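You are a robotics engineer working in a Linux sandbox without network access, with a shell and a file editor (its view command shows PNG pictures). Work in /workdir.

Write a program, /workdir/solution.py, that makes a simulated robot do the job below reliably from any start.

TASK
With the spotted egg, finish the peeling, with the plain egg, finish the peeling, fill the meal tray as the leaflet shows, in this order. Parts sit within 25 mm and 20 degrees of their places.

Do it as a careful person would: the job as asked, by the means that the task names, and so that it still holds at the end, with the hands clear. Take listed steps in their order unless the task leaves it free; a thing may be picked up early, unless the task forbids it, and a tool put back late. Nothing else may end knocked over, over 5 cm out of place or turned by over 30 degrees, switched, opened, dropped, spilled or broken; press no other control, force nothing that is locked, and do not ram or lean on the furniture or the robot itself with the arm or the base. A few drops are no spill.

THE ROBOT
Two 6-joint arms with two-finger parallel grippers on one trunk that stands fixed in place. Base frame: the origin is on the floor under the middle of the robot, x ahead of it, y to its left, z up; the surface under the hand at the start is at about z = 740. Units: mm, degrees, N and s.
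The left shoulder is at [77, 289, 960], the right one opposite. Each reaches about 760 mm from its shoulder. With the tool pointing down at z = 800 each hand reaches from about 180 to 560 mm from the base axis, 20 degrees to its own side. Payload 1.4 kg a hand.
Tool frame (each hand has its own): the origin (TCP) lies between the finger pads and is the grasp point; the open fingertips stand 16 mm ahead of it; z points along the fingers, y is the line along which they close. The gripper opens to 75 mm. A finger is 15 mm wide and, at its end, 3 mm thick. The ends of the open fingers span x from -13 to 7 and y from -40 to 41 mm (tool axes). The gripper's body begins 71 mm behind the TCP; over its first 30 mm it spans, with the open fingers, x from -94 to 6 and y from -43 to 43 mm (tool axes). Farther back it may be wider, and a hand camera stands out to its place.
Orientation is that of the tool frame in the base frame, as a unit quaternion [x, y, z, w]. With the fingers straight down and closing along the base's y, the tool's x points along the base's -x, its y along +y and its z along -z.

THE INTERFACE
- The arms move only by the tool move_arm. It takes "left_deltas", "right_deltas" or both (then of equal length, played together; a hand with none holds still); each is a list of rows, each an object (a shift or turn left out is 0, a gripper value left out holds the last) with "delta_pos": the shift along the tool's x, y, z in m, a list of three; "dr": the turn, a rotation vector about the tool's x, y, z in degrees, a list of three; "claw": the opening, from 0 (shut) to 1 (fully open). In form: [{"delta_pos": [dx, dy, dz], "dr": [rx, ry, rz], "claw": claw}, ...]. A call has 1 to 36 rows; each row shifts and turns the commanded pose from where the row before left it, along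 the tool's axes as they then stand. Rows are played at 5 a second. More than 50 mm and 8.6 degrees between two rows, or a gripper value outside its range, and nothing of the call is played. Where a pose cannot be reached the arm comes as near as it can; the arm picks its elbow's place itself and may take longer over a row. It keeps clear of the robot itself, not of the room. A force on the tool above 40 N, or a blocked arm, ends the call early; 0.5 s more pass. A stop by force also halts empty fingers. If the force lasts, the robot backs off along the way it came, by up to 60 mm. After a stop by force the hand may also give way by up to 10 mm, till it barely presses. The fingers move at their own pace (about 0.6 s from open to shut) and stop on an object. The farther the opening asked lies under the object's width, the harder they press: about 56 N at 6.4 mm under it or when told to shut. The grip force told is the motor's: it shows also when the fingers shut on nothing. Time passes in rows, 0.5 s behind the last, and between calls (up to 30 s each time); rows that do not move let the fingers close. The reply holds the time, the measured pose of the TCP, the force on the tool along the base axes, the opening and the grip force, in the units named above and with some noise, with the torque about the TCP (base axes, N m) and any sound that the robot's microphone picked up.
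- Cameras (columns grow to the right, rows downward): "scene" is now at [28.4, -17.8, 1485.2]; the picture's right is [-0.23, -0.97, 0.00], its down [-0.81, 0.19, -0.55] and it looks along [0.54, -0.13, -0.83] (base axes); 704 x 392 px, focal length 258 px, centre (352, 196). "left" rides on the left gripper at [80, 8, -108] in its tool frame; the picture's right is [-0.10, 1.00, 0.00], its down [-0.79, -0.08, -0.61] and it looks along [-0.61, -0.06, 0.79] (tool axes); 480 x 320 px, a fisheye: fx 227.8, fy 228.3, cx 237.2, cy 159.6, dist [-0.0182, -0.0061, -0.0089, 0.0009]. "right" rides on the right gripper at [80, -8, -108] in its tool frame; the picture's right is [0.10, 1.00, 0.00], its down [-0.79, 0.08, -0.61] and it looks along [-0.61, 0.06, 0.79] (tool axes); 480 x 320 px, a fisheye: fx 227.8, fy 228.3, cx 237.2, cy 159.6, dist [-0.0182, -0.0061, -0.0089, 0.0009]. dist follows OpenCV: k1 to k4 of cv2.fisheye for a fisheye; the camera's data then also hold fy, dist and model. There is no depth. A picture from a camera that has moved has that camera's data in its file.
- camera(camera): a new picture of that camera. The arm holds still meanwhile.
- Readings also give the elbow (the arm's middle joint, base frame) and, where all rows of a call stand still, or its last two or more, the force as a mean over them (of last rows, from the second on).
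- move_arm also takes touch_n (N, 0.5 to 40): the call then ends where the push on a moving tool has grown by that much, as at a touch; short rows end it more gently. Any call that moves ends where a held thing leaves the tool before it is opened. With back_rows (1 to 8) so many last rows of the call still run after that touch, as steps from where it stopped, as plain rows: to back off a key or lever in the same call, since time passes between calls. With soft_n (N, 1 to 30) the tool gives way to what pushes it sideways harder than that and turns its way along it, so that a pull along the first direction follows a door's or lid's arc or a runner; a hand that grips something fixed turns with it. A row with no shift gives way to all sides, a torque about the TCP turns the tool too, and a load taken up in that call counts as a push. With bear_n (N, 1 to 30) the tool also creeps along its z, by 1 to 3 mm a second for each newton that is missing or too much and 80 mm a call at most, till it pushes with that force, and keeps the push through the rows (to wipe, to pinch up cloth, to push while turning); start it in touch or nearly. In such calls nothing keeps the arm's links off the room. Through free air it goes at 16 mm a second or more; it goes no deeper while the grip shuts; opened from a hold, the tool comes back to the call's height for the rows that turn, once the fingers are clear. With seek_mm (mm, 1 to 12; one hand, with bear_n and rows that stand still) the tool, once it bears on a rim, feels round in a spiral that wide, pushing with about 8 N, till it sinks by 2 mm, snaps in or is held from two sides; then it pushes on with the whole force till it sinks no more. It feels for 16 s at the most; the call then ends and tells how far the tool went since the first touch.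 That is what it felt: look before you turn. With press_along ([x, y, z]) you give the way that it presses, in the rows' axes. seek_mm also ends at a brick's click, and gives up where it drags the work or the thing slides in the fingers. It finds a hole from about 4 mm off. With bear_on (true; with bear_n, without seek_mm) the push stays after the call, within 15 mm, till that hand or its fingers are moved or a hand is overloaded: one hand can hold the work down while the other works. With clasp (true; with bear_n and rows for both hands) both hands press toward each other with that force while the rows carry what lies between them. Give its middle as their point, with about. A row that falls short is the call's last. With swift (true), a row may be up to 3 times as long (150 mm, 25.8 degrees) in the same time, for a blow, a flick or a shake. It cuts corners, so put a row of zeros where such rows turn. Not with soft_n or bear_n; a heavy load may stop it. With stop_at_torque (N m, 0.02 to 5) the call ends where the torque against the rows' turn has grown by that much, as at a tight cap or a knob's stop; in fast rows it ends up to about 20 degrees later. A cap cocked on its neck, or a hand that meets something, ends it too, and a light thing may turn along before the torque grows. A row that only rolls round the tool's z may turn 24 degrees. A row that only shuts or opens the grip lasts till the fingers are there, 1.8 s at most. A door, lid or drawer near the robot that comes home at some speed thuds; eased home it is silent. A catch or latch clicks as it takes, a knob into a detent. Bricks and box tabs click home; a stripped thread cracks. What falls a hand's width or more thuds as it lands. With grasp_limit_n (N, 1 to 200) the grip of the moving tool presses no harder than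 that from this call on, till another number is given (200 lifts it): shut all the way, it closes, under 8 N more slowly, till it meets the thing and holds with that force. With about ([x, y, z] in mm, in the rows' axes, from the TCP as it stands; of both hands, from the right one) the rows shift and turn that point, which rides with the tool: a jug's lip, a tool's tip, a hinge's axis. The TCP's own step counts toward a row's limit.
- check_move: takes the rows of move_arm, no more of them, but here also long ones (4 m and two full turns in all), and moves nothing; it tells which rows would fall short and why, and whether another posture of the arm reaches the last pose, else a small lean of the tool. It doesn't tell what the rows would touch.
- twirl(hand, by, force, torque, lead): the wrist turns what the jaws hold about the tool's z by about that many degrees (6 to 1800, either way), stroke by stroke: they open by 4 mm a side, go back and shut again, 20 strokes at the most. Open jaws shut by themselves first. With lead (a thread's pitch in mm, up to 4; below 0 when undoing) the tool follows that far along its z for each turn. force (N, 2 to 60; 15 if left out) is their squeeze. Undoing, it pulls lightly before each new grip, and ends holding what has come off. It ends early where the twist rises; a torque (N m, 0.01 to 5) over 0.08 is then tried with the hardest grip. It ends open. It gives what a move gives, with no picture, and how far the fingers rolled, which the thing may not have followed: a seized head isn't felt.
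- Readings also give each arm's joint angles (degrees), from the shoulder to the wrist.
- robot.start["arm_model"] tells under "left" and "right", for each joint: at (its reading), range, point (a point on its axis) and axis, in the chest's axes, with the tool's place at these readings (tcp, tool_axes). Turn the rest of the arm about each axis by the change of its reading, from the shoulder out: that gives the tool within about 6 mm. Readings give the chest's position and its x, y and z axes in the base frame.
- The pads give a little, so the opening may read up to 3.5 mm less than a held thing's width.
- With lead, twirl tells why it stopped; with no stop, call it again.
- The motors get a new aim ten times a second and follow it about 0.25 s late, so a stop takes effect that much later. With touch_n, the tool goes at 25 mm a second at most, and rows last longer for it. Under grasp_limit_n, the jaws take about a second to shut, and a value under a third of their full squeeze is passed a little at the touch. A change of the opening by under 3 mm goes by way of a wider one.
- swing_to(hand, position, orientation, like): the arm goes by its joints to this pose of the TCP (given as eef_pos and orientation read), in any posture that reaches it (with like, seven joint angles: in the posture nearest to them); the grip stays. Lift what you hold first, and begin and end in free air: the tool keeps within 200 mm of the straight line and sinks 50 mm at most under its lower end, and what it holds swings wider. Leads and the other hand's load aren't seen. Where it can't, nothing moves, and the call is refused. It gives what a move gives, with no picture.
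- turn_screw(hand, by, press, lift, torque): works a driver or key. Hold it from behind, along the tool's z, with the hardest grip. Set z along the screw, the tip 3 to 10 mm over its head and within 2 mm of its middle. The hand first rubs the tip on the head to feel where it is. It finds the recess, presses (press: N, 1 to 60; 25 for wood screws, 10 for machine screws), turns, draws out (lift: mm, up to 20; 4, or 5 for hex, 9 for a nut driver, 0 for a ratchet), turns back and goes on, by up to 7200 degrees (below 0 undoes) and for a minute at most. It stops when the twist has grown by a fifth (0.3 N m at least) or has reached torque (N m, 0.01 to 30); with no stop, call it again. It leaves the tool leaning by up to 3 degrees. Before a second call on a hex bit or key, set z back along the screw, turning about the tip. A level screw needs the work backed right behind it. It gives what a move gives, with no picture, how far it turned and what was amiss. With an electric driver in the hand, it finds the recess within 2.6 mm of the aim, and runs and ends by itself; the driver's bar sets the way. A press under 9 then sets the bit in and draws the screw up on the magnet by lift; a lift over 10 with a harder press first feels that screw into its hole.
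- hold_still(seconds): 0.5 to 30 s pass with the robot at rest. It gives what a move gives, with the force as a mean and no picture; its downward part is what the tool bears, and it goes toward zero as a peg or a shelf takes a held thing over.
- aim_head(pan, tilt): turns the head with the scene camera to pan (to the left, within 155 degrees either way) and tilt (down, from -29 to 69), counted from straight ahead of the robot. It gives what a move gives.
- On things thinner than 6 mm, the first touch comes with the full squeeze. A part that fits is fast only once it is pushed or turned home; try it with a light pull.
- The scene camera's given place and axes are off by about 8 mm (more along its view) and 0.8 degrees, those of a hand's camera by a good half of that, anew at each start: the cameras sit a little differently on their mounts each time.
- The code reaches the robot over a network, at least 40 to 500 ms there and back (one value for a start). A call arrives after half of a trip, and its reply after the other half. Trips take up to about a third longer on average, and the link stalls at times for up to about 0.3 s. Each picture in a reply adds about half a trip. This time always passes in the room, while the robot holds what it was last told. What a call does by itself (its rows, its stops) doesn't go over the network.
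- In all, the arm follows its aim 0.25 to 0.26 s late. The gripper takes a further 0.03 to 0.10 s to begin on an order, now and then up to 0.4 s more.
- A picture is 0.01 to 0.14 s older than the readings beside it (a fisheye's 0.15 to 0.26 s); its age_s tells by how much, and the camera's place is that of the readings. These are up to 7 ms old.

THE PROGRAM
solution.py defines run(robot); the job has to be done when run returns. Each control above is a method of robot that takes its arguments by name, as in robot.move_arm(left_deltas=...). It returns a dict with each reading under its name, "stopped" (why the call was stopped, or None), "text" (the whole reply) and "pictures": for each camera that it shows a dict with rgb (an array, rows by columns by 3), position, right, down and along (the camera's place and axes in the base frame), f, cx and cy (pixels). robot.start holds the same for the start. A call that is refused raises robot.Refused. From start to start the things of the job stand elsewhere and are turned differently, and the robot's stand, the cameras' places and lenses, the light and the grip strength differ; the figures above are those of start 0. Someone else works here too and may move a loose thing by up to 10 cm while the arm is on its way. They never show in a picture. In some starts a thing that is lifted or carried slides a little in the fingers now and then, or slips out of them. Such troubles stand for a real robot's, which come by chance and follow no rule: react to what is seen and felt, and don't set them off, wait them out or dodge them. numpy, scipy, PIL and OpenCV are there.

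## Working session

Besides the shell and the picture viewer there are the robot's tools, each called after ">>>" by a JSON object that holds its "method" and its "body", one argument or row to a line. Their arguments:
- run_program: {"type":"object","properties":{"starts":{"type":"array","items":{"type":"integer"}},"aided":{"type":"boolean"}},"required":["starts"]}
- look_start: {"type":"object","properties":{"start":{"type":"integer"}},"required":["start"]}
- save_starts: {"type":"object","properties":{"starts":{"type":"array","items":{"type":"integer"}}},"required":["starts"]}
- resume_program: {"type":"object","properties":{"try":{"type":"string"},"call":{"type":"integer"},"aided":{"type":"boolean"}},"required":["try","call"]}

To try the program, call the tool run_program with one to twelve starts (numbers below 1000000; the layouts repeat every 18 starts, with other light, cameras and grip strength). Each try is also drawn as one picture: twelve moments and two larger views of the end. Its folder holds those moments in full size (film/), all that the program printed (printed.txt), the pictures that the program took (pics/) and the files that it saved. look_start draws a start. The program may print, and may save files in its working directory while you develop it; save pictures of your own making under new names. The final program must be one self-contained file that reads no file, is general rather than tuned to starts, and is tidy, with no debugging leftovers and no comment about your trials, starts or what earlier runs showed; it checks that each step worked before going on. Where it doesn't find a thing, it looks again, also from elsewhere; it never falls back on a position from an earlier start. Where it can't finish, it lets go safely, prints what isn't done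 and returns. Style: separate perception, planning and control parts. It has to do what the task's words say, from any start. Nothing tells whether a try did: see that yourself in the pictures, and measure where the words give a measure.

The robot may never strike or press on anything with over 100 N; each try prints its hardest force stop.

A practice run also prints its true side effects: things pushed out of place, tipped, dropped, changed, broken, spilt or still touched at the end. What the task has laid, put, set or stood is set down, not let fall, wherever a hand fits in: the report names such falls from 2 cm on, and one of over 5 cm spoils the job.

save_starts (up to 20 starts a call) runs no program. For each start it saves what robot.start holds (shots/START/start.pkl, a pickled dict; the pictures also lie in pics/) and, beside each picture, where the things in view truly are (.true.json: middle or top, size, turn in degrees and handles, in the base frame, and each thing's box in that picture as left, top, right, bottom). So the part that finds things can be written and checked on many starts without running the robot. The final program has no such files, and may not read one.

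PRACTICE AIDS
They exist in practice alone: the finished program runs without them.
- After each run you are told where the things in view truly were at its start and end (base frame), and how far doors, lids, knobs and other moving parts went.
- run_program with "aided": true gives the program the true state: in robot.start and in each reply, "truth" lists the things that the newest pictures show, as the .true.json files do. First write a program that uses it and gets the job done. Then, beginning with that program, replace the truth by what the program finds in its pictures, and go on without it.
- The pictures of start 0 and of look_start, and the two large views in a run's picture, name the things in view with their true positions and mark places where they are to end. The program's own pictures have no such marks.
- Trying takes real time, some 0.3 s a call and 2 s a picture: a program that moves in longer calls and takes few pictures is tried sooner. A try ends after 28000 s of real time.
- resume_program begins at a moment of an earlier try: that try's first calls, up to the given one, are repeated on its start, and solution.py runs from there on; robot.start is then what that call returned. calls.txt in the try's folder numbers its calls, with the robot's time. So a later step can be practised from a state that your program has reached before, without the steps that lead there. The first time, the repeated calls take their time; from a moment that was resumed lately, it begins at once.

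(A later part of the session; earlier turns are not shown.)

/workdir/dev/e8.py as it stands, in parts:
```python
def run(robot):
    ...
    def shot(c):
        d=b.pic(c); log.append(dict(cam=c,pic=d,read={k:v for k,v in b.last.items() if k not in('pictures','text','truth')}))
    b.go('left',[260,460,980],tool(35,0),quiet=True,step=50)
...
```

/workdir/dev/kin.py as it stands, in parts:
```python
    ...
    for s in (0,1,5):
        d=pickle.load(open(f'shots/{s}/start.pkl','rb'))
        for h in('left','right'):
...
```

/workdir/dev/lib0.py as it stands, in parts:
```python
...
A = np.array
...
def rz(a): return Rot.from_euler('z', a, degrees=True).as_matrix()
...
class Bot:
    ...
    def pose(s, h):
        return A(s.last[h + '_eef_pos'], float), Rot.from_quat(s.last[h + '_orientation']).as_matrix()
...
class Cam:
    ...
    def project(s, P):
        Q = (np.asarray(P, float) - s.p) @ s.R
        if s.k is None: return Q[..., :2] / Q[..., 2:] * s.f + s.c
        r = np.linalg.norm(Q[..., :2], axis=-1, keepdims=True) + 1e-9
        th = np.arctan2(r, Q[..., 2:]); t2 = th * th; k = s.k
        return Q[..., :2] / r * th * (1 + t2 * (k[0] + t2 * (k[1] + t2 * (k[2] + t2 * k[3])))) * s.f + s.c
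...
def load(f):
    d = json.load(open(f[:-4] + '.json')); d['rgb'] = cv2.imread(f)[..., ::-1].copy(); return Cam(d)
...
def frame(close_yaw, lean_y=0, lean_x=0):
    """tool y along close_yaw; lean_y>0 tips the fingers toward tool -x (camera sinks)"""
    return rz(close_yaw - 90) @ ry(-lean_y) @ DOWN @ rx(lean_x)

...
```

>>> {"method": "run_program", "body": {
  "starts": [1],
  "aided": true
}}

```text
start 1: the program ran to its end; ended at 50 s after 26 calls; force stops 0; side effects: none; picture: runs/015_start1/film.png
truly, at the start (base frame, mm): spotted egg middle [540.0, 270.0, 765.0], turned -16.0 degrees; plain egg middle [535.0, 188.0, 765.0], turned 9.0 degrees; steel meal tray middle [435.0, -86.0, 753.0], turned -4.0 degrees; rice cake roll middle [569.0, -483.0, 758.0], turned 22.0 degrees; rice cake roll middle [672.0, -114.0, 758.0], turned 29.0 degrees; fried tempeh middle [586.0, -329.0, 753.0], turned -96.0 degrees; chilli sauce tub middle [525.0, -377.0, 758.0], turned -90.0 degrees; tangerine middle [457.0, -305.0, 767.0], turned -90.0 degrees; green peeling dish middle [540.0, 230.0, 755.0], turned -90.0 degrees; serving platter middle [565.0, -325.0, 747.0], turned -90.0 degrees
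truly, at the end (base frame, mm): spotted egg middle [540.0, 270.0, 765.0], turned -16.0 degrees; plain egg middle [535.0, 188.0, 765.0], turned 9.0 degrees; steel meal tray middle [435.0, -86.0, 753.0], turned -4.0 degrees; rice cake roll middle [569.0, -483.0, 758.0], turned 22.0 degrees; rice cake roll middle [672.0, -114.0, 758.0], turned 29.0 degrees; fried tempeh middle [586.0, -329.0, 753.0], turned -96.0 degrees; chilli sauce tub middle [525.0, -377.0, 758.0], turned -90.0 degrees; tangerine middle [457.0, -305.0, 767.0], turned -90.0 degrees; green peeling dish middle [540.0, 230.0, 755.0], turned -90.0 degrees; serving platter middle [565.0, -325.0, 747.0], turned -90.0 degrees
```

```bash
cd /workdir && cat > tmp/t.py <<'E'
exec(open('/workdir/dev/per0.py').read())
L=pickle.load(open('runs/015_start1/log.pkl','rb')); ims=[]
for l in L:
    c=Cam(l['pic']); p=A(l['read']['right_eef_pos']); R=Rot.from_quat(l['read']['right_orientation']).as_matrix()
    u=c.project(p-R[:,2]*80); im=cv2.copyMakeBorder(c.rgb[...,::-1],200,200,200,200,0); x,y=(u+200).astype(int)
    im=im[y-130:y+130,x-130:x+130]; im=(255*(im/255.)**.6).astype(np.uint8); im=cv2.resize(im,None,fx=1.5,fy=1.5,interpolation=cv2.INTER_CUBIC)
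    f=lambda q:tuple(((c.project(p+R@A(q,float))+200-[x-130,y-130])*1.5).astype(int))
    for k,col in enumerate(((0,0,255),(0,255,0),(255,0,0))): cv2.line(im,f([0,0,0]),f(np.eye(3)[k]*40),col,1)
    cv2.circle(im,f([80,-8,-108]),3,(0,255,255),-1)
    ims.append(im)
while len(ims)%5: ims.append(ims[0]*0)
cv2.imwrite('tmp/a.png',np.vstack([np.hstack(ims[i:i+5]) for i in range(0,len(ims),5)]))
E
python tmp/t.py; cat runs/015_start1/printed.txt | head
```

```text
(no output)
```

View /workdir/tmp/a.png

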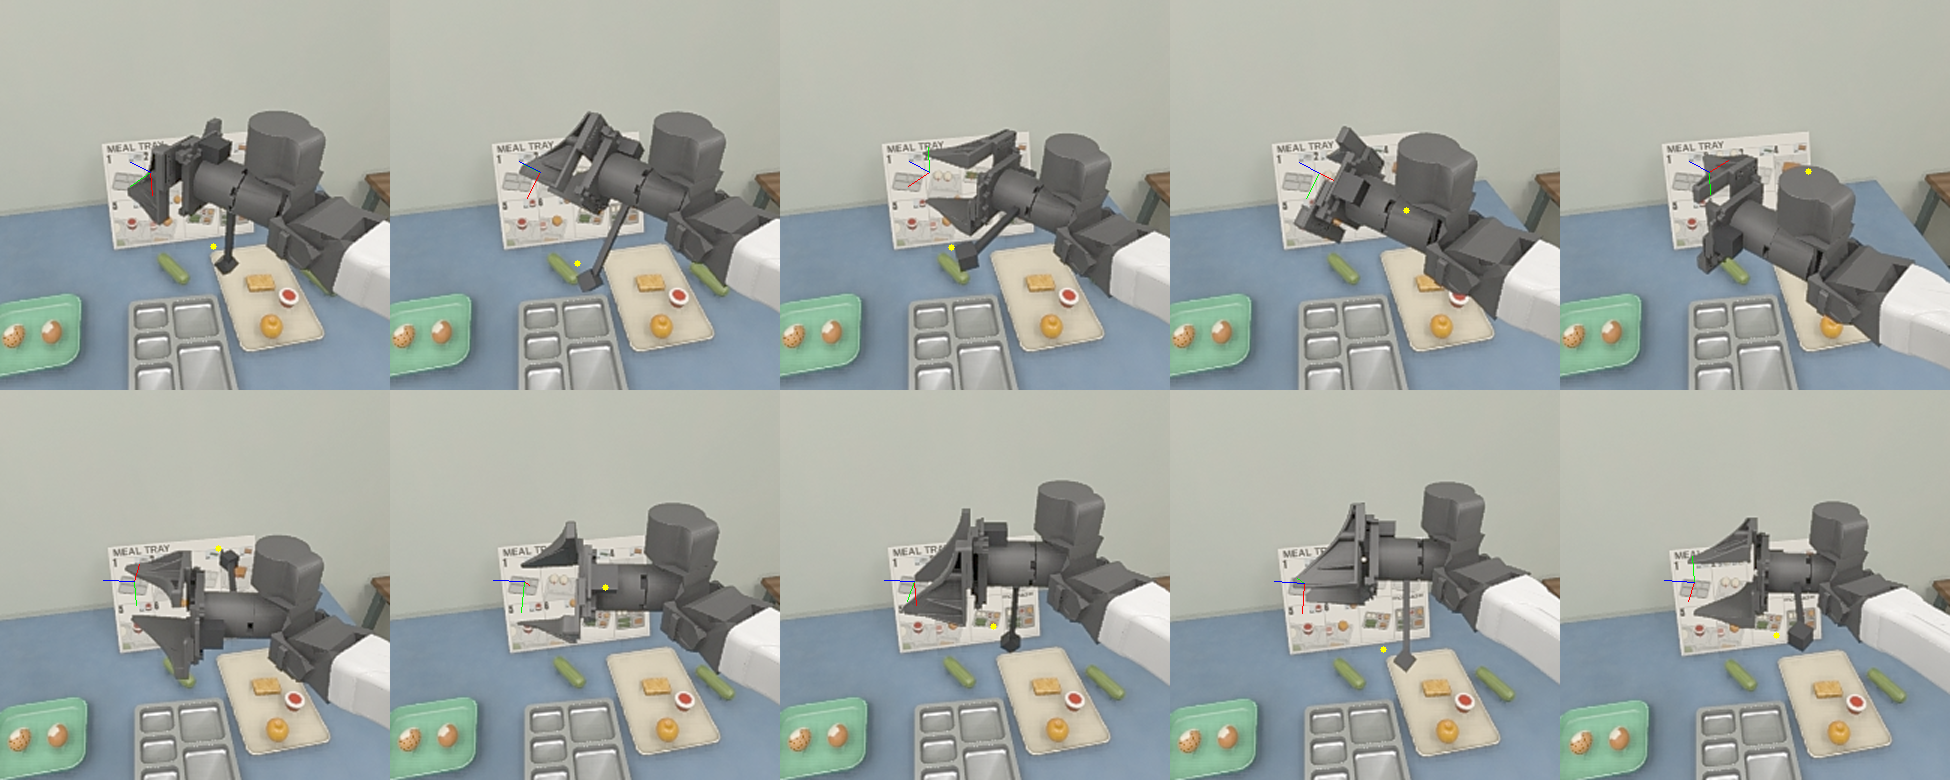

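```bash
cd /workdir && cat > tmp/t.py <<'E'
exec(open('/workdir/dev/per0.py').read())
from scipy.optimize import minimize
L=pickle.load(open('runs/015_start1/log.pkl','rb'))
V=[]
for l in L:
    c=Cam(l['pic']); p=A(l['read']['right_eef_pos']); R=Rot.from_quat(l['read']['right_orientation']).as_matrix()
    g=c.rgb.astype(np.float32); m=(g.max(-1)<105)&(g.max(-1)-g.min(-1)<22)
    V.append((c,p,R,cv2.distanceTransform((~m).astype(np.uint8),cv2.DIST_L2,3)-cv2.distanceTransform(m.astype(np.uint8),cv2.DIST_L2,3)))
def grid(s):
    return np.stack(np.meshgrid(np.arange(-120,130,s),np.arange(-100,100,s),np.arange(-200,30,s),indexing='ij'),-1).astype(np.float32)
def sd(x,G):
    out=[]
    for c,p,R,d in V:
        E=Rot.from_rotvec(x[3:6],degrees=True).as_matrix()
        Q=(G@(R@rz(x[6])).T)@E.T+p+x[:3]; uv=c.project(Q)
        out.append(map_coordinates(d,[uv[...,1],uv[...,0]],order=1,cval=50))
    return np.max(out,0)
G=grid(6.).reshape(-1,3); G=G[sd(np.zeros(7),G)<12]
f=lambda x:-np.sum(1/(1+np.exp(np.clip(sd(x,G),-20,20)/.7))*np.where(G[:,2]>-70,6,1)*np.where(G[:,0]>30,12,1))
s=minimize(f,np.zeros(7),method='Powell',options=dict(xtol=.1,maxfev=700)); print(s.x,f(np.zeros(7)),s.fun)
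G=grid(2.5); H=sd(s.x,G)<.6
ims=[]
for ax in(1,0):
    im=(np.minimum(H.sum(ax)*12+H.any(ax)*60,255)).astype(np.uint8).T; im=cv2.cvtColor(cv2.resize(im,None,fx=7.5,fy=7.5,interpolation=0),cv2.COLOR_GRAY2BGR)
    o=-120 if ax==1 else -100
    for v in range(-200,140,20):
        cv2.line(im,(int((v-o)*3),0),(int((v-o)*3),im.shape[0]),(0,0,160) if v else (0,255,0),1); cv2.putText(im,str(v),(int((v-o)*3),12),0,.4,(0,255,255))
        cv2.line(im,(0,(v+200)*3),(im.shape[1],(v+200)*3),(0,0,160) if v else (0,255,0),1); cv2.putText(im,str(v),(0,(v+200)*3),0,.4,(0,255,255))
    ims.append(im)
cv2.imwrite('tmp/a.png',np.hstack(ims))
E
python tmp/t.py
```

```text
[ 651.7 -247.5 -491.5    4.1    2.3  -29.9 -219.7] -6418.208987020924 -251259.78068226573
```

View /workdir/tmp/a.png

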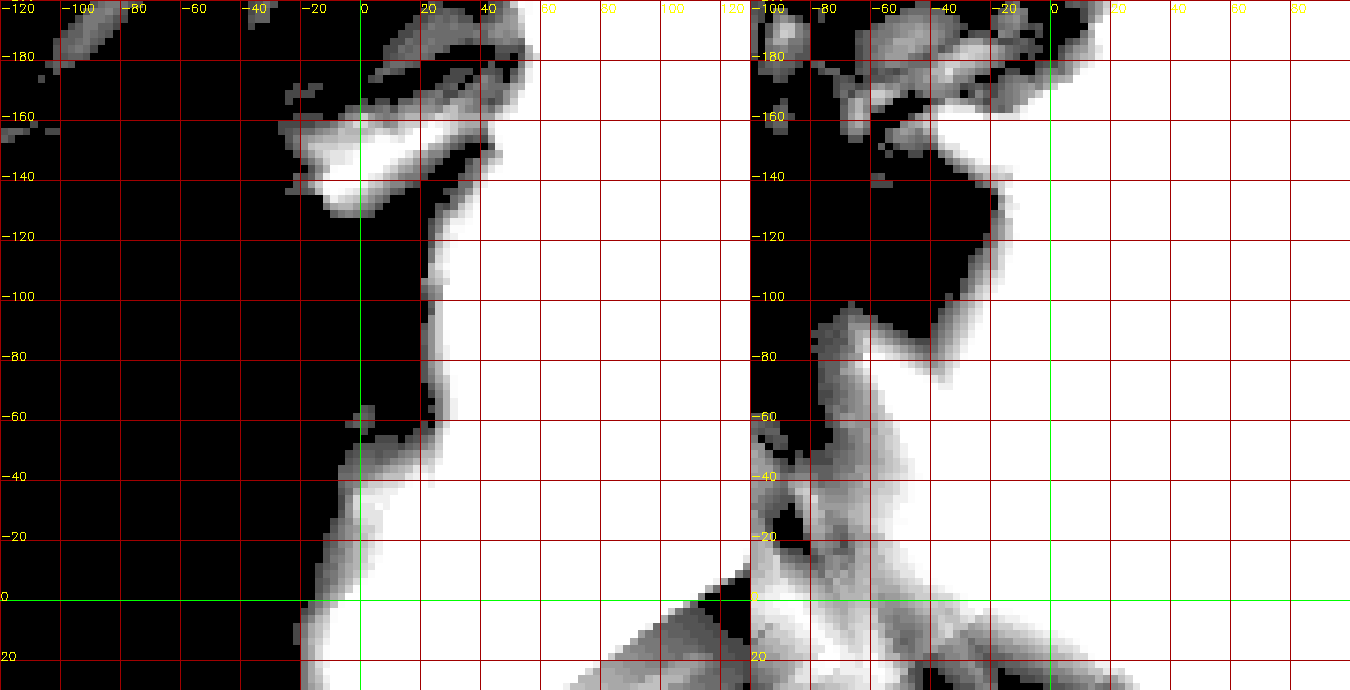

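```bash
cd /workdir && sed -i "s/s=minimize(f,np.zeros(7),method='Powell',options=dict(xtol=.1,maxfev=700))/s=minimize(f,np.zeros(7),method='Nelder-Mead',bounds=[(-15,15)]*3+[(-5,5)]*4,options=dict(maxfev=600,initial_simplex=np.vstack([np.zeros(7),np.diag([4,4,4,1.5,1.5,1.5,1.5])])))/" tmp/t.py && python tmp/t.py
```

```text
[ -2.9 -15.  -15.   -2.2   0.2   1.6   5. ] -6418.208987020924 -12024.162446695249
```

View /workdir/tmp/a.png

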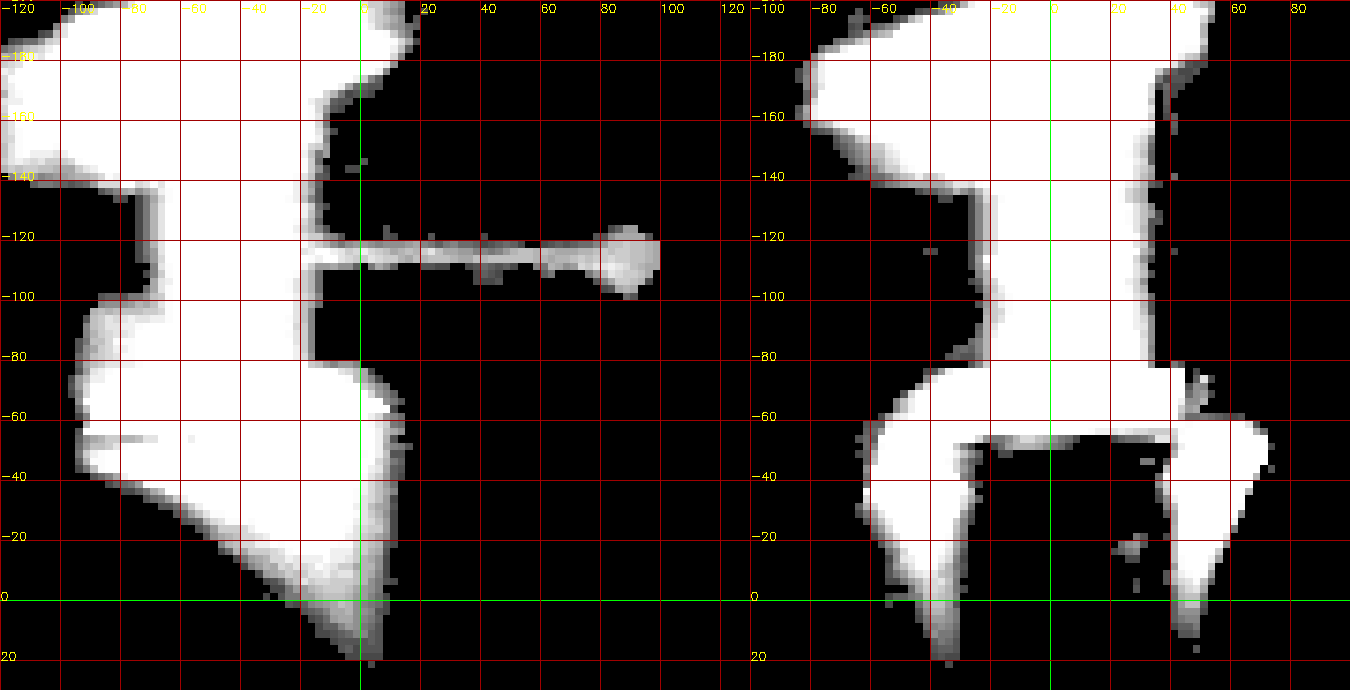

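```bash
cd /workdir && cat > tmp/t.py <<'E'
exec(open('/workdir/dev/per0.py').read())
ims=[]
for s in (1,2,3,5,13):
    D=pickle.load(open(f'runs/012_start{s}/log.pkl','rb'))
    for l in D['log']:
        if l['tag'] in('scene','dish','tray'): continue
        c=Cam(l['pic']); tcp=A(l['read']['right_eef_pos'])
        t=min([t for t in D['things'] if t['name']==l['tag']],key=lambda t:np.linalg.norm(A(t['centre'])-tcp))
        u=c.project(A(t['centre'])); im=cv2.copyMakeBorder(c.rgb[...,::-1],200,200,200,200,0); x,y=(u+200).astype(int)
        ims.append((l['tag'],cv2.resize(im[y-60:y+60,x-80:x+80][::-1,::-1],None,fx=2,fy=2,interpolation=cv2.INTER_CUBIC)))
ims=[i for _,i in sorted(ims,key=lambda x:x[0])]
while len(ims)%5: ims.append(ims[0]*0)
cv2.imwrite('tmp/a.png',np.vstack([np.hstack(ims[i:i+5]) for i in range(0,len(ims),5)]))
E
python tmp/t.py
```

```text
(no output)
```

View /workdir/tmp/a.png

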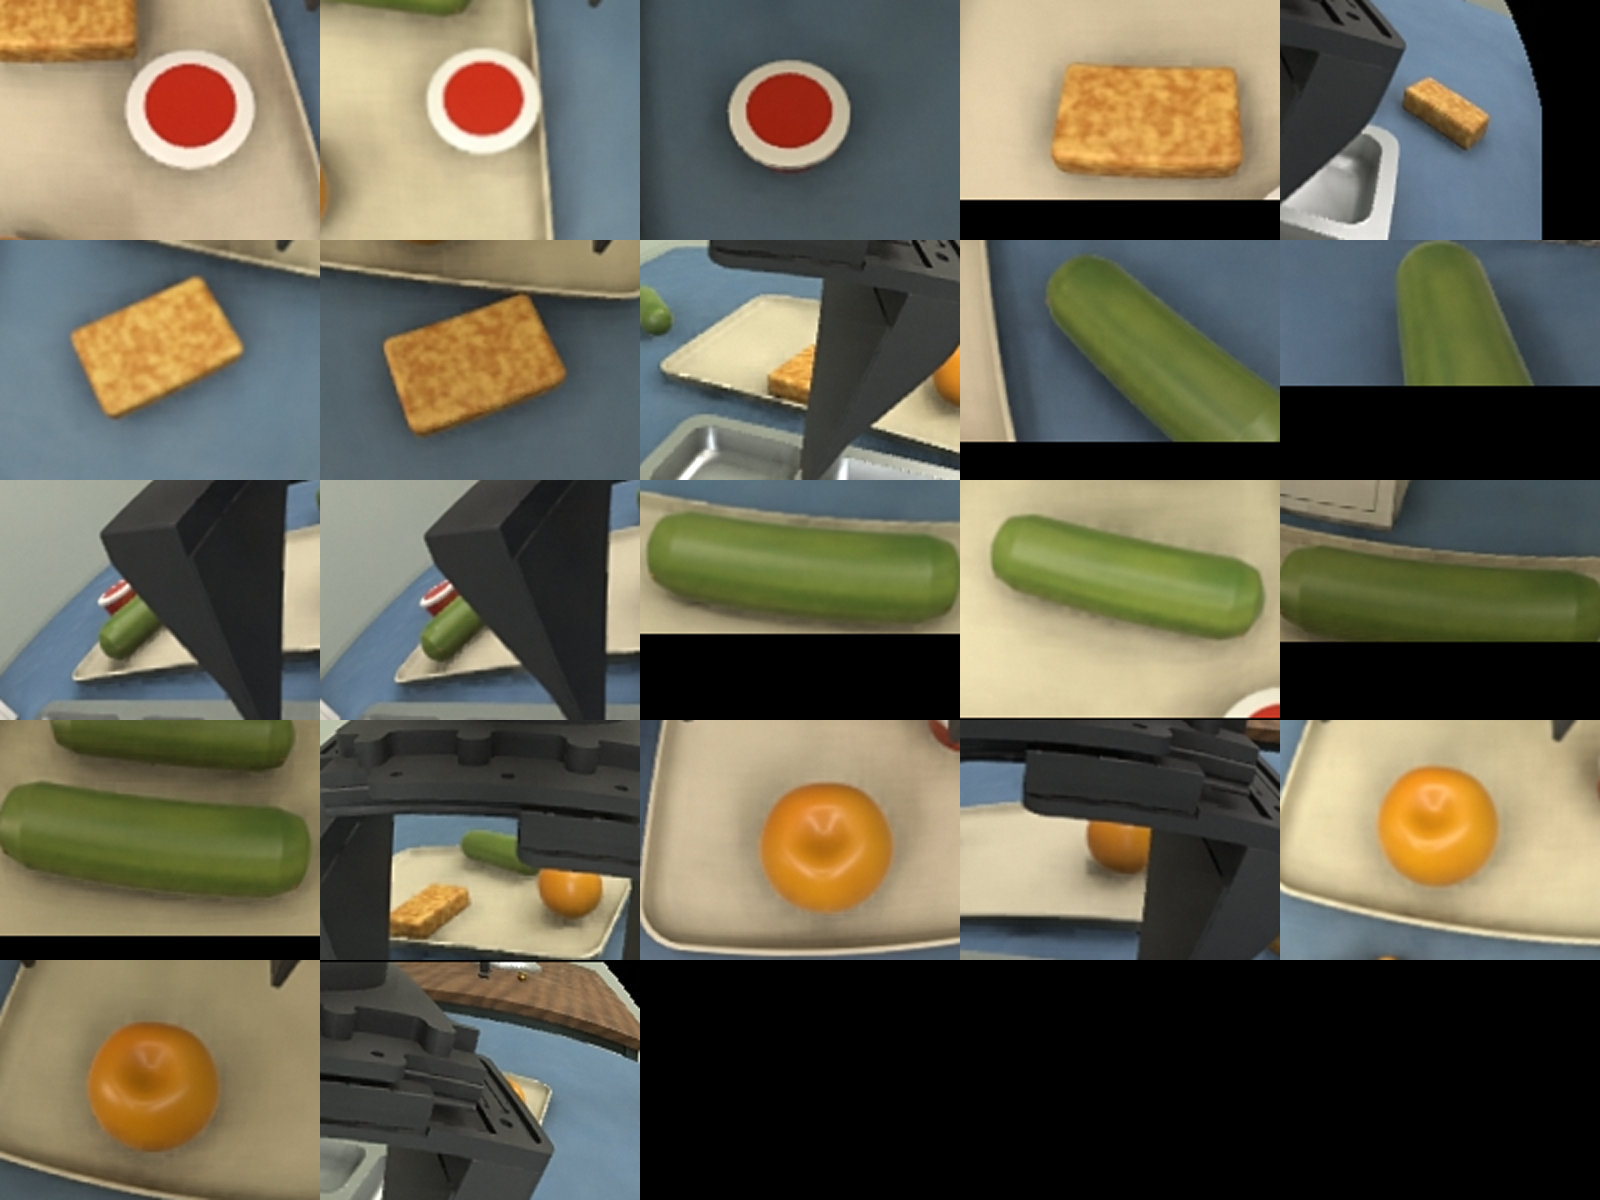

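```bash
cd /workdir && cat > tmp/t.py <<'E'
exec(open('/workdir/dev/per0.py').read())
import glob
np.set_printoptions(precision=2)
def lc(rgb):
    f=np.log(cv2.GaussianBlur(rgb.astype(np.float32),(0,0),.7)+6)
    return np.stack([f[...,0]-f[...,1],f[...,2]-f[...,1],f[...,1]],-1)
ST={}; canvas=[np.zeros((800,800,3),np.uint8)+40 for _ in range(2)]
for s in list(range(0,18))+list(range(100,120)):
    S=pickle.load(open(f'shots/{s}/start.pkl','rb'))
    for h in('scene','left','right'):
        c=Cam(S['pictures'][h]); L=lc(c.rgb)
        g=np.stack(np.meshgrid(np.arange(270,760,10),np.arange(-560,420,10),[740]),-1).reshape(-1,3); uv=c.project(g).round().astype(int)
        ok=(uv>=0).all(1)&(uv<c.rgb.shape[1::-1]).all(1); v=L[uv[ok,1],uv[ok,0]]; v=v[(v[:,1]-v[:,0]>.3)&(v[:,0]<-.1)&(v[:,1]>.05)]
        if len(v)<100: print('few',s,h); continue
        tb=np.median(v,0); ST.setdefault('table '+h,[]).append(tb); ST.setdefault('table sd',[]).append(np.percentile(abs(v-tb),95,axis=0))
        d=json.load(open(f'shots/{s}/pics/000_{h}.true.json')); d=d if isinstance(d,list) else d.get('things',d)
        for t in d:
            if 'box' not in t or 'leaflet' in t['name']: continue
            x0,y0,x1,y1=t['box']; cx,cy=(x0+x1)/2,(y0+y1)/2; r=max(1,min(x1-x0,y1-y0)*(.12 if t['size'][0]<150 else .3))
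            if min(x0,y0)<=1 or x1>=c.rgb.shape[1]-1 or y1>=c.rgb.shape[0]-1: continue
            sl=np.s_[int(cy-r):int(cy+r)+1,int(cx-r):int(cx+r)+1]; px=L[sl].reshape(-1,3); raw=c.rgb[sl].reshape(-1,3)
            k=raw.max(1)>70
            if k.mean()<.8: continue
            ST.setdefault(t['name'],[]).append(np.median(px[k],0)-tb)
            for j in np.random.choice(np.where(k)[0],25):
                for cv,q in zip(canvas,(px[j],px[j]-tb+[-.36,.28,0])):
                    cv2.circle(cv,(int(250+q[0]*260),int(200-q[1]*260)),1,tuple(int(a) for a in raw[j][::-1]),-1)
for k,v in ST.items(): print('%-20s'%k,len(v),np.percentile(v,[3,50,97],axis=0).T.round(2).tolist())
for cv in canvas:
    for a in np.arange(-2,2.1,.5):
        cv2.line(cv,(int(250+a*260),0),(int(250+a*260),800),(80,80,80)); cv2.line(cv,(0,int(200-a*260)),(800,int(200-a*260)),(80,80,80))
        cv2.putText(cv,str(a),(int(250+a*260),12),0,.4,(0,255,255)); cv2.putText(cv,str(a),(0,int(200-a*260)),0,.4,(0,255,255))
cv2.imwrite('tmp/a.png',np.hstack(canvas))
E
python tmp/t.py
```

```text
few 4 left
few 5 right
few 9 right
few 17 scene
few 102 scene
few 102 left
few 104 scene
few 104 left
few 104 right
few 106 right
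few 107 scene
few 107 left
few 107 right
few 116 scene
few 117 right
few 119 scene
few 119 right
table scene          32 [[-0.27, -0.2, -0.18], [0.1, 0.14, 0.22], [4.66, 4.8, 4.99]]
table sd             97 [[0.01, 0.03, 0.05], [0.01, 0.02, 0.03], [0.11, 0.22, 0.38]]
steel meal tray      78 [[0.19, 0.2, 0.22], [-0.23, -0.21, -0.19], [-0.01, 0.12, 0.26]]
rice cake roll       151 [[0.04, 0.08, 0.11], [-0.89, -0.75, -0.66], [-0.15, 0.05, 0.15]]
fried tempeh         85 [[0.42, 0.5, 0.53], [-0.9, -0.84, -0.68], [0.12, 0.2, 0.27]]
chilli sauce tub     85 [[0.36, 0.96, 1.44], [-0.51, -0.31, -0.18], [-0.88, -0.4, 0.29]]
tangerine            94 [[0.49, 0.58, 0.61], [-1.21, -1.12, -0.95], [-0.06, 0.13, 0.26]]
serving platter      61 [[0.23, 0.27, 0.29], [-0.36, -0.34, -0.32], [0.13, 0.28, 0.44]]
table left           34 [[-0.26, -0.21, -0.18], [0.11, 0.14, 0.2], [4.63, 4.91, 5.14]]
plain egg            80 [[0.51, 0.63, 0.67], [-0.81, -0.7, -0.53], [-0.36, -0.03, 0.24]]
table right          31 [[-0.26, -0.2, -0.17], [0.1, 0.14, 0.18], [4.7, 4.94, 5.16]]
spotted egg          57 [[0.42, 0.54, 0.59], [-0.79, -0.73, -0.5], [-0.31, -0.11, 0.27]]
green peeling dish   36 [[-0.23, -0.15, -0.02], [-0.46, -0.42, -0.38], [0.04, 0.23, 0.4]]
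```

View /workdir/tmp/a.png

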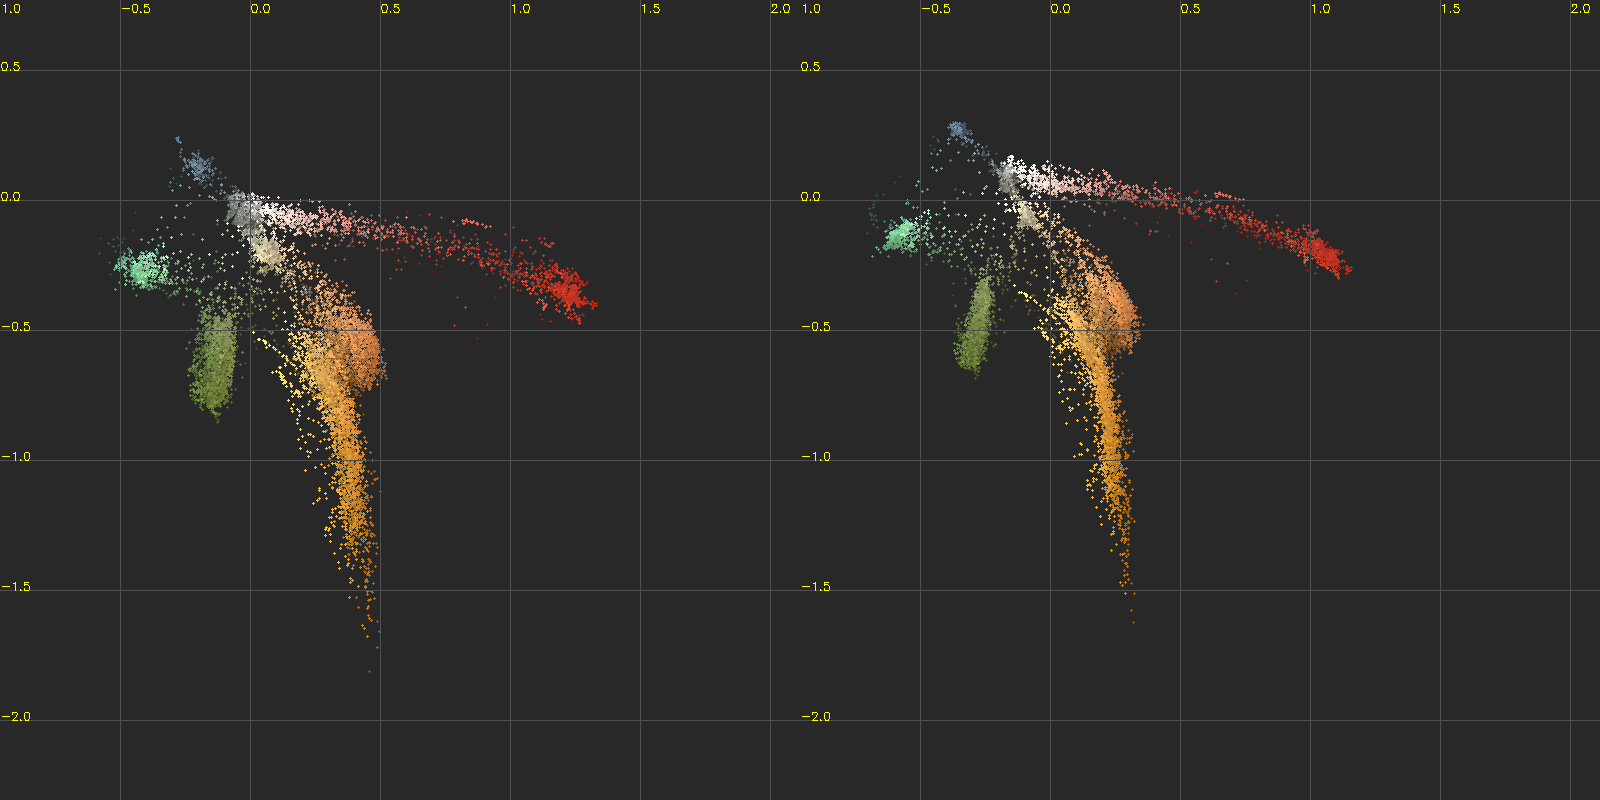

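```bash
mkdir -p /workdir/src && cd /workdir && cat > src/a_geometry.py <<'E'
"""Peel two eggs in their dish, then fill the meal tray as its leaflet shows.

Units are mm, degrees, N and s. A pose is a 4 x 4 matrix in the base frame;
most functions also take stacks of poses.
"""
from dataclasses import dataclass
from functools import cached_property

import cv2
import numpy as np
from scipy.ndimage import map_coordinates
from scipy.optimize import least_squares
from scipy.spatial.transform import Rotation

# ======================================================================
# Geometry
# ======================================================================

X, Y, Z = np.eye(3)


def turn(axis, degrees):
    """Pose that turns about an axis through the origin."""
    vector = np.asarray(degrees, float)[..., None] * axis
    T = np.zeros(vector.shape[:-1] + (4, 4))
    R = Rotation.from_rotvec(vector.reshape(-1, 3), degrees=True).as_matrix()
    T[..., :3, :3] = R.reshape(vector.shape[:-1] + (3, 3))
    T[..., 3, 3] = 1
    return T


def shift(offset):
    """Pose that only shifts."""
    offset = np.asarray(offset, float)
    T = np.tile(np.eye(4), offset.shape[:-1] + (1, 1))
    T[..., :3, 3] = offset
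    return T


def at(T):
    """Position of a pose."""
    return T[..., :3, 3]


def attitude(T):
    """The pose without its position."""
    return shift(-at(T)) @ T


def inverse(T):
    return np.linalg.inv(T)


def transform(T, points):
    return points @ np.swapaxes(T[..., :3, :3], -1, -2) + at(T)[..., None, :]


def nudged(T, step):
    """The pose shifted by step[:3] and turned about its own origin by step[3:] (base axes)."""
    return shift(at(T) + step[:3]) @ turn(np.asarray(step[3:], float), 1.0) @ attitude(T)


def step_between(A, B):
    """The step for which nudged(A, step) is B."""
    rotation = Rotation.from_matrix(B[:3, :3] @ A[:3, :3].T).as_rotvec(degrees=True)
    return np.r_[at(B) - at(A), rotation]


def yaw_of(T):
    return np.degrees(np.arctan2(T[..., 1, 0], T[..., 0, 0]))


def level(position, yaw):
    """Pose of a thing that lies level."""
    return shift(position) @ turn(Z, yaw)


def wrap(angle, period=360.0):
    return (angle + period / 2) % period - period / 2


def norm(vectors):
    return np.linalg.norm(vectors, axis=-1)


def unit(vectors):
    return vectors / (norm(vectors)[..., None] + 1e-9)


def dot(a, b):
    return np.sum(a * b, axis=-1)


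def ramp(value, zero, one):
    return np.clip((value - zero) / (one - zero), 0, 1)


def combinations(*values):
    """All combinations of the values, as one flat array for each."""
    return [grid.ravel() for grid in np.meshgrid(*values, indexing='ij')]


def tool_attitude(closing, lean=0.0, tilt=0.0):
    """Fingers down and closing along the yaw `closing`; `lean` tips the hand about that
    line toward its camera, and `tilt` takes that line out of the level."""
    return turn(Z, np.asarray(closing) - 90) @ turn(X, tilt) @ turn(Y, 180 - np.asarray(lean))


# ---------------------------------------------------------------- the arms

SIDE = {'left': 1, 'right': -1}
UPPER_ARM, FOREARM, WRIST_LINK, SHOULDER_OFFSET = 264.0, 252.24, 74.0, 20.0
FOREARM_KINK = 13.76
WRIST_IN_TOOL = np.array([-44.0, 0.0, -166.3])
JOINT_LIMITS = np.array([[-140, 140], [-88, 118], [2, 175], [-88, 88], [-88, 88], [-118, 118]], float)
FULL_OPENING = 75.0
FINGERTIP = 16.0


def arm_base(hand):
    return np.array([60.0, 300.0 * SIDE[hand], 960.0])


def azimuth(hand, position):
    offset = position - arm_base(hand)
    return np.degrees(np.arctan2(offset[..., 1], offset[..., 0]))


def joints(hand, T):
    """Joint angles for a tool pose, and the length that the stretched arm would have to spare."""
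    wrist = transform(T, WRIST_IN_TOOL[None])[..., 0, :] - arm_base(hand)
    swing = np.arctan2(wrist[..., 1], wrist[..., 0])
    out = np.stack([np.cos(swing), np.sin(swing), 0 * swing], -1)
    x, z = T[..., :3, 0], T[..., :3, 2]
    pitch = np.arctan2(dot(z, out), -z[..., 2])
    r = dot(wrist, out) - WRIST_LINK * np.sin(pitch) - SHOULDER_OFFSET
    h = wrist[..., 2] + WRIST_LINK * np.cos(pitch)
    d = np.hypot(r, h)

    def corner(a, b, opposite):
        return np.degrees(np.arccos(np.clip((a * a + b * b - opposite ** 2) / (2 * a * b), -1, 1)))

    shoulder = np.degrees(np.arctan2(r, h)) - corner(UPPER_ARM, d, FOREARM)
    elbow = 180 - corner(UPPER_ARM, FOREARM, d) + FOREARM_KINK
    sideways = np.arcsin(np.clip(dot(z, np.cross(Z, out)), -1, 1))
    unrolled = -np.cos(pitch)[..., None] * out - np.sin(pitch)[..., None] * Z
    roll = np.arctan2(dot(x, np.cross(z, unrolled)), dot(x, unrolled))
    q = np.stack([np.degrees(swing), shoulder, elbow, 180 - np.degrees(pitch) - shoulder - elbow,
                  np.degrees(sideways), np.degrees(roll)], -1)
    return q, UPPER_ARM + FOREARM - d


def tool_pose(hand, q):
    """The tool pose for joint angles."""
    swing, shoulder, elbow, wrist, sideways, roll = np.moveaxis(q, -1, 0)
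    return (shift(arm_base(hand)) @ turn(Z, swing) @ shift(SHOULDER_OFFSET * X)
            @ turn(Y, shoulder) @ shift(UPPER_ARM * Z)
            @ turn(Y, elbow - FOREARM_KINK) @ shift(FOREARM * Z)
            @ turn(Y, wrist + FOREARM_KINK) @ shift(WRIST_LINK * Z)
            @ turn(X, -sideways) @ turn(Z, roll) @ shift(-WRIST_IN_TOOL))


def reach_margin(hand, T):
    """How far a tool pose lies inside the arm's reach: the least of mm and degrees to spare."""
    q, spare = joints(hand, T)
    return np.minimum(spare, np.minimum(q - JOINT_LIMITS[:, 0], JOINT_LIMITS[:, 1] - q).min(-1))


# ---------------------------------------------------------------- the things

TABLE_Z = 740.0


def rounded_rectangle(length, width, radius, z):
    angle = np.radians(np.repeat([0, 90, 180, 270], 7) + np.tile(np.linspace(0, 90, 7), 4))
    corners = np.repeat([[1, 1], [-1, 1], [-1, -1], [1, -1]], 7, 0) * [length / 2 - radius, width / 2 - radius]
    return np.c_[corners + radius * np.c_[np.cos(angle), np.sin(angle)], np.full(len(angle), z)]


def revolved(xs, radii):
    """Points on a body that is round about its x axis."""
    angle = np.radians(np.arange(0, 360, 12))
    return np.vstack([np.c_[np.full(len(angle), x), r * np.cos(angle), r * np.sin(angle)]
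                      for x, r in zip(xs, radii)])


def ovoid(size, taper=0.0):
    angle = np.radians(np.linspace(4, 176, 21))
    return revolved(np.cos(angle), np.sin(angle) * (1 - taper * np.cos(angle))) * np.array(size) / 2


@dataclass(frozen=True, eq=False)
class Kind:
    """A sort of thing. Its frame is at its middle, with x along its length."""
    name: str
    size: tuple
    outline: np.ndarray     # points whose silhouette has the kind's colour
    period: float           # turn about the vertical after which it looks the same; 0 if round

    @property
    def half(self):
        return np.array(self.size, float) / 2


EGG = Kind('egg', (57, 44.5, 44.5), ovoid((57, 44.5, 44.5), 0.1), 360)
ROLL = Kind('roll', (118, 37, 35),
            revolved([-59, -55, -48, 48, 55, 59], [8, 14.5, 18, 18, 14.5, 8]) * [1, 1.02, 0.98], 180)
TEMPEH = Kind('tempeh', (68, 44, 19),
              np.vstack([rounded_rectangle(68 - cut, 44 - cut, 4, z)
                         for cut, z in ((4, -9.5), (0, -7), (0, 7), (4, 9.5))]), 180)
TUB = Kind('tub', (48, 48, 29), rounded_rectangle(34, 34, 17, 14.5), 0)
TANGERINE = Kind('tangerine', (52, 52, 46), ovoid((52, 52, 46)), 0)
DISH = Kind('dish', (210, 180, 30),
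            np.vstack([rounded_rectangle(210, 180, 36, 15), rounded_rectangle(186, 156, 25, -15)]), 180)
PLATTER = Kind('platter', (200, 300, 14), rounded_rectangle(200, 300, 22, 7), 180)
TRAY = Kind('tray', (280, 216, 26), rounded_rectangle(280, 216, 18, 13), 180)
FLOOR_THICKNESS = {DISH: 3.0, PLATTER: 4.0, TRAY: 1.5}

# The tray's compartments: middle x, middle y, length, width (tray frame).
COMPARTMENTS = np.array([[-73.4, 55.7, 110.2, 80.5], [22.5, 55.7, 62.4, 80.5], [95.8, 55.7, 66.3, 80.5],
                         [-54.4, -45.7, 148.2, 101.7], [78.8, -45.7, 99.7, 101.7]])
COMPARTMENT_RADIUS = 15.0

# What the leaflet shows, in its order: thing, kind, x, y and yaw in the tray's frame.
MEAL = (('spotted egg', EGG, -98.0, 55.7, 90.0), ('plain egg', EGG, -48.8, 55.7, 90.0),
        ('first roll', ROLL, -54.4, -22.7, 0.0), ('second roll', ROLL, -54.4, -68.7, 0.0),
        ('tempeh', TEMPEH, 78.8, -45.7, 0.0), ('tub', TUB, 22.5, 55.7, 0.0),
        ('tangerine', TANGERINE, 95.8, 55.7, 0.0))


@dataclass(eq=False)
class Thing:
    name: str
    kind: Kind
    pose: np.ndarray = None

E
cat > tmp/t.py <<'E'
exec(open('/workdir/src/a_geometry.py').read())
import importlib.util,types
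old=types.SimpleNamespace(); d={}; exec(open('/workdir/dev/lib0.py').read(),d)
rng=np.random.default_rng(0)
for h in SIDE:
    q=np.c_[rng.uniform(-50,50,500),rng.uniform(10,70,500),rng.uniform(20,110,500),rng.uniform(0,80,500),rng.uniform(-40,40,500),rng.uniform(-110,110,500)]
    T=tool_pose(h,q); q2,sp=joints(h,T); print(abs(q2-q).max(), abs(T[0]-tool_pose(h,q[0])).max())
    print(q[0],d['ik'](h,at(T[0]),T[0,:3,:3]),sp[0])
print(tool_attitude(90,30,0)[:3,:3]-d['tool'](0,30), tool_attitude(90,0,20)[:3,:3].round(2))
E
python tmp/t.py
```

```text
9.556799795973347e-13 0.0
[13.7 14.9 21.2  3.8 38.2 51.4] (array([-13.7,  14.9,  21.2,   3.8, 128.2, -51.4]), np.float64(1.0785559657622343)) 1.0785908531734094
7.922551503725117e-13 0.0
[-33.6  36.   74.3  10.   30.8 107.9] (array([-33.6,  36. ,  74.3,  10. ,  59.2, 107.9]), np.float64(70.3737746991373)) 70.37380958654848
[[0. 0. 0.]
 [0. 0. 0.]
 [0. 0. 0.]] [[-1.   0.   0. ]
 [ 0.   0.9  0.3]
 [-0.   0.3 -0.9]]
```

```bash
cd /workdir && cat > tmp/t.py <<'E'
import cv2,numpy as np
ims=[]
for n in('023','047','069','084'):
    rgb=cv2.imread(f'runs/009_start0/pics/{n}_left.png')[...,::-1]
    f=np.log(cv2.GaussianBlur(rgb.astype(np.float32),(0,0),.7)+6); a,b=f[...,0]-f[...,1],f[...,2]-f[...,1]
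    d=b-a; m=(rgb.max(-1)>50); ref=np.percentile(d[m],90); k=m&(d>ref-.12); print(np.median(a[k]),np.median(b[k])); a=a-np.median(a[k])-.2; b=b-np.median(b[k])+.21
    row=[rgb[...,::-1]]+[cv2.applyColorMap(np.clip((v-lo)/(hi-lo)*255,0,255).astype(np.uint8),cv2.COLORMAP_TURBO) for v,lo,hi in((a,-.4,.2),(b,-.35,.05),(a+b,-.6,.1))]
    ims.append(np.hstack([cv2.resize(r[40:240,110:370][::-1,::-1],None,fx=1.5,fy=1.5) for r in row]))
    if n=='023':
        for name,(x,y) in dict(white=(560,170),piece=(672,170),piece2=(600,245),white2=(550,60),dish=(480,100)).items():
            u,v=369-int((x-390)/1.5),239-int(y/1.5); print(name,rgb[v,u],a[v,u].round(2),b[v,u].round(2))
bar=cv2.applyColorMap(np.tile(np.linspace(0,255,ims[0].shape[1]).astype(np.uint8),(14,1)),cv2.COLORMAP_TURBO)
cv2.imwrite('tmp/a.png',np.vstack(ims+[bar]))
E
python tmp/t.py
```

```text
-0.20593119 0.12908125
white [162 157 130] 0.03 -0.1
piece [155 146 130] 0.06 -0.03
piece2 [138 129 113] 0.07 -0.05
white2 [150 149 121] 0.02 -0.11
dish [35 39 36] -0.08 0.02
-0.20423818 0.13206649
-0.20930195 0.13297224
-0.20046937 0.13166595
```

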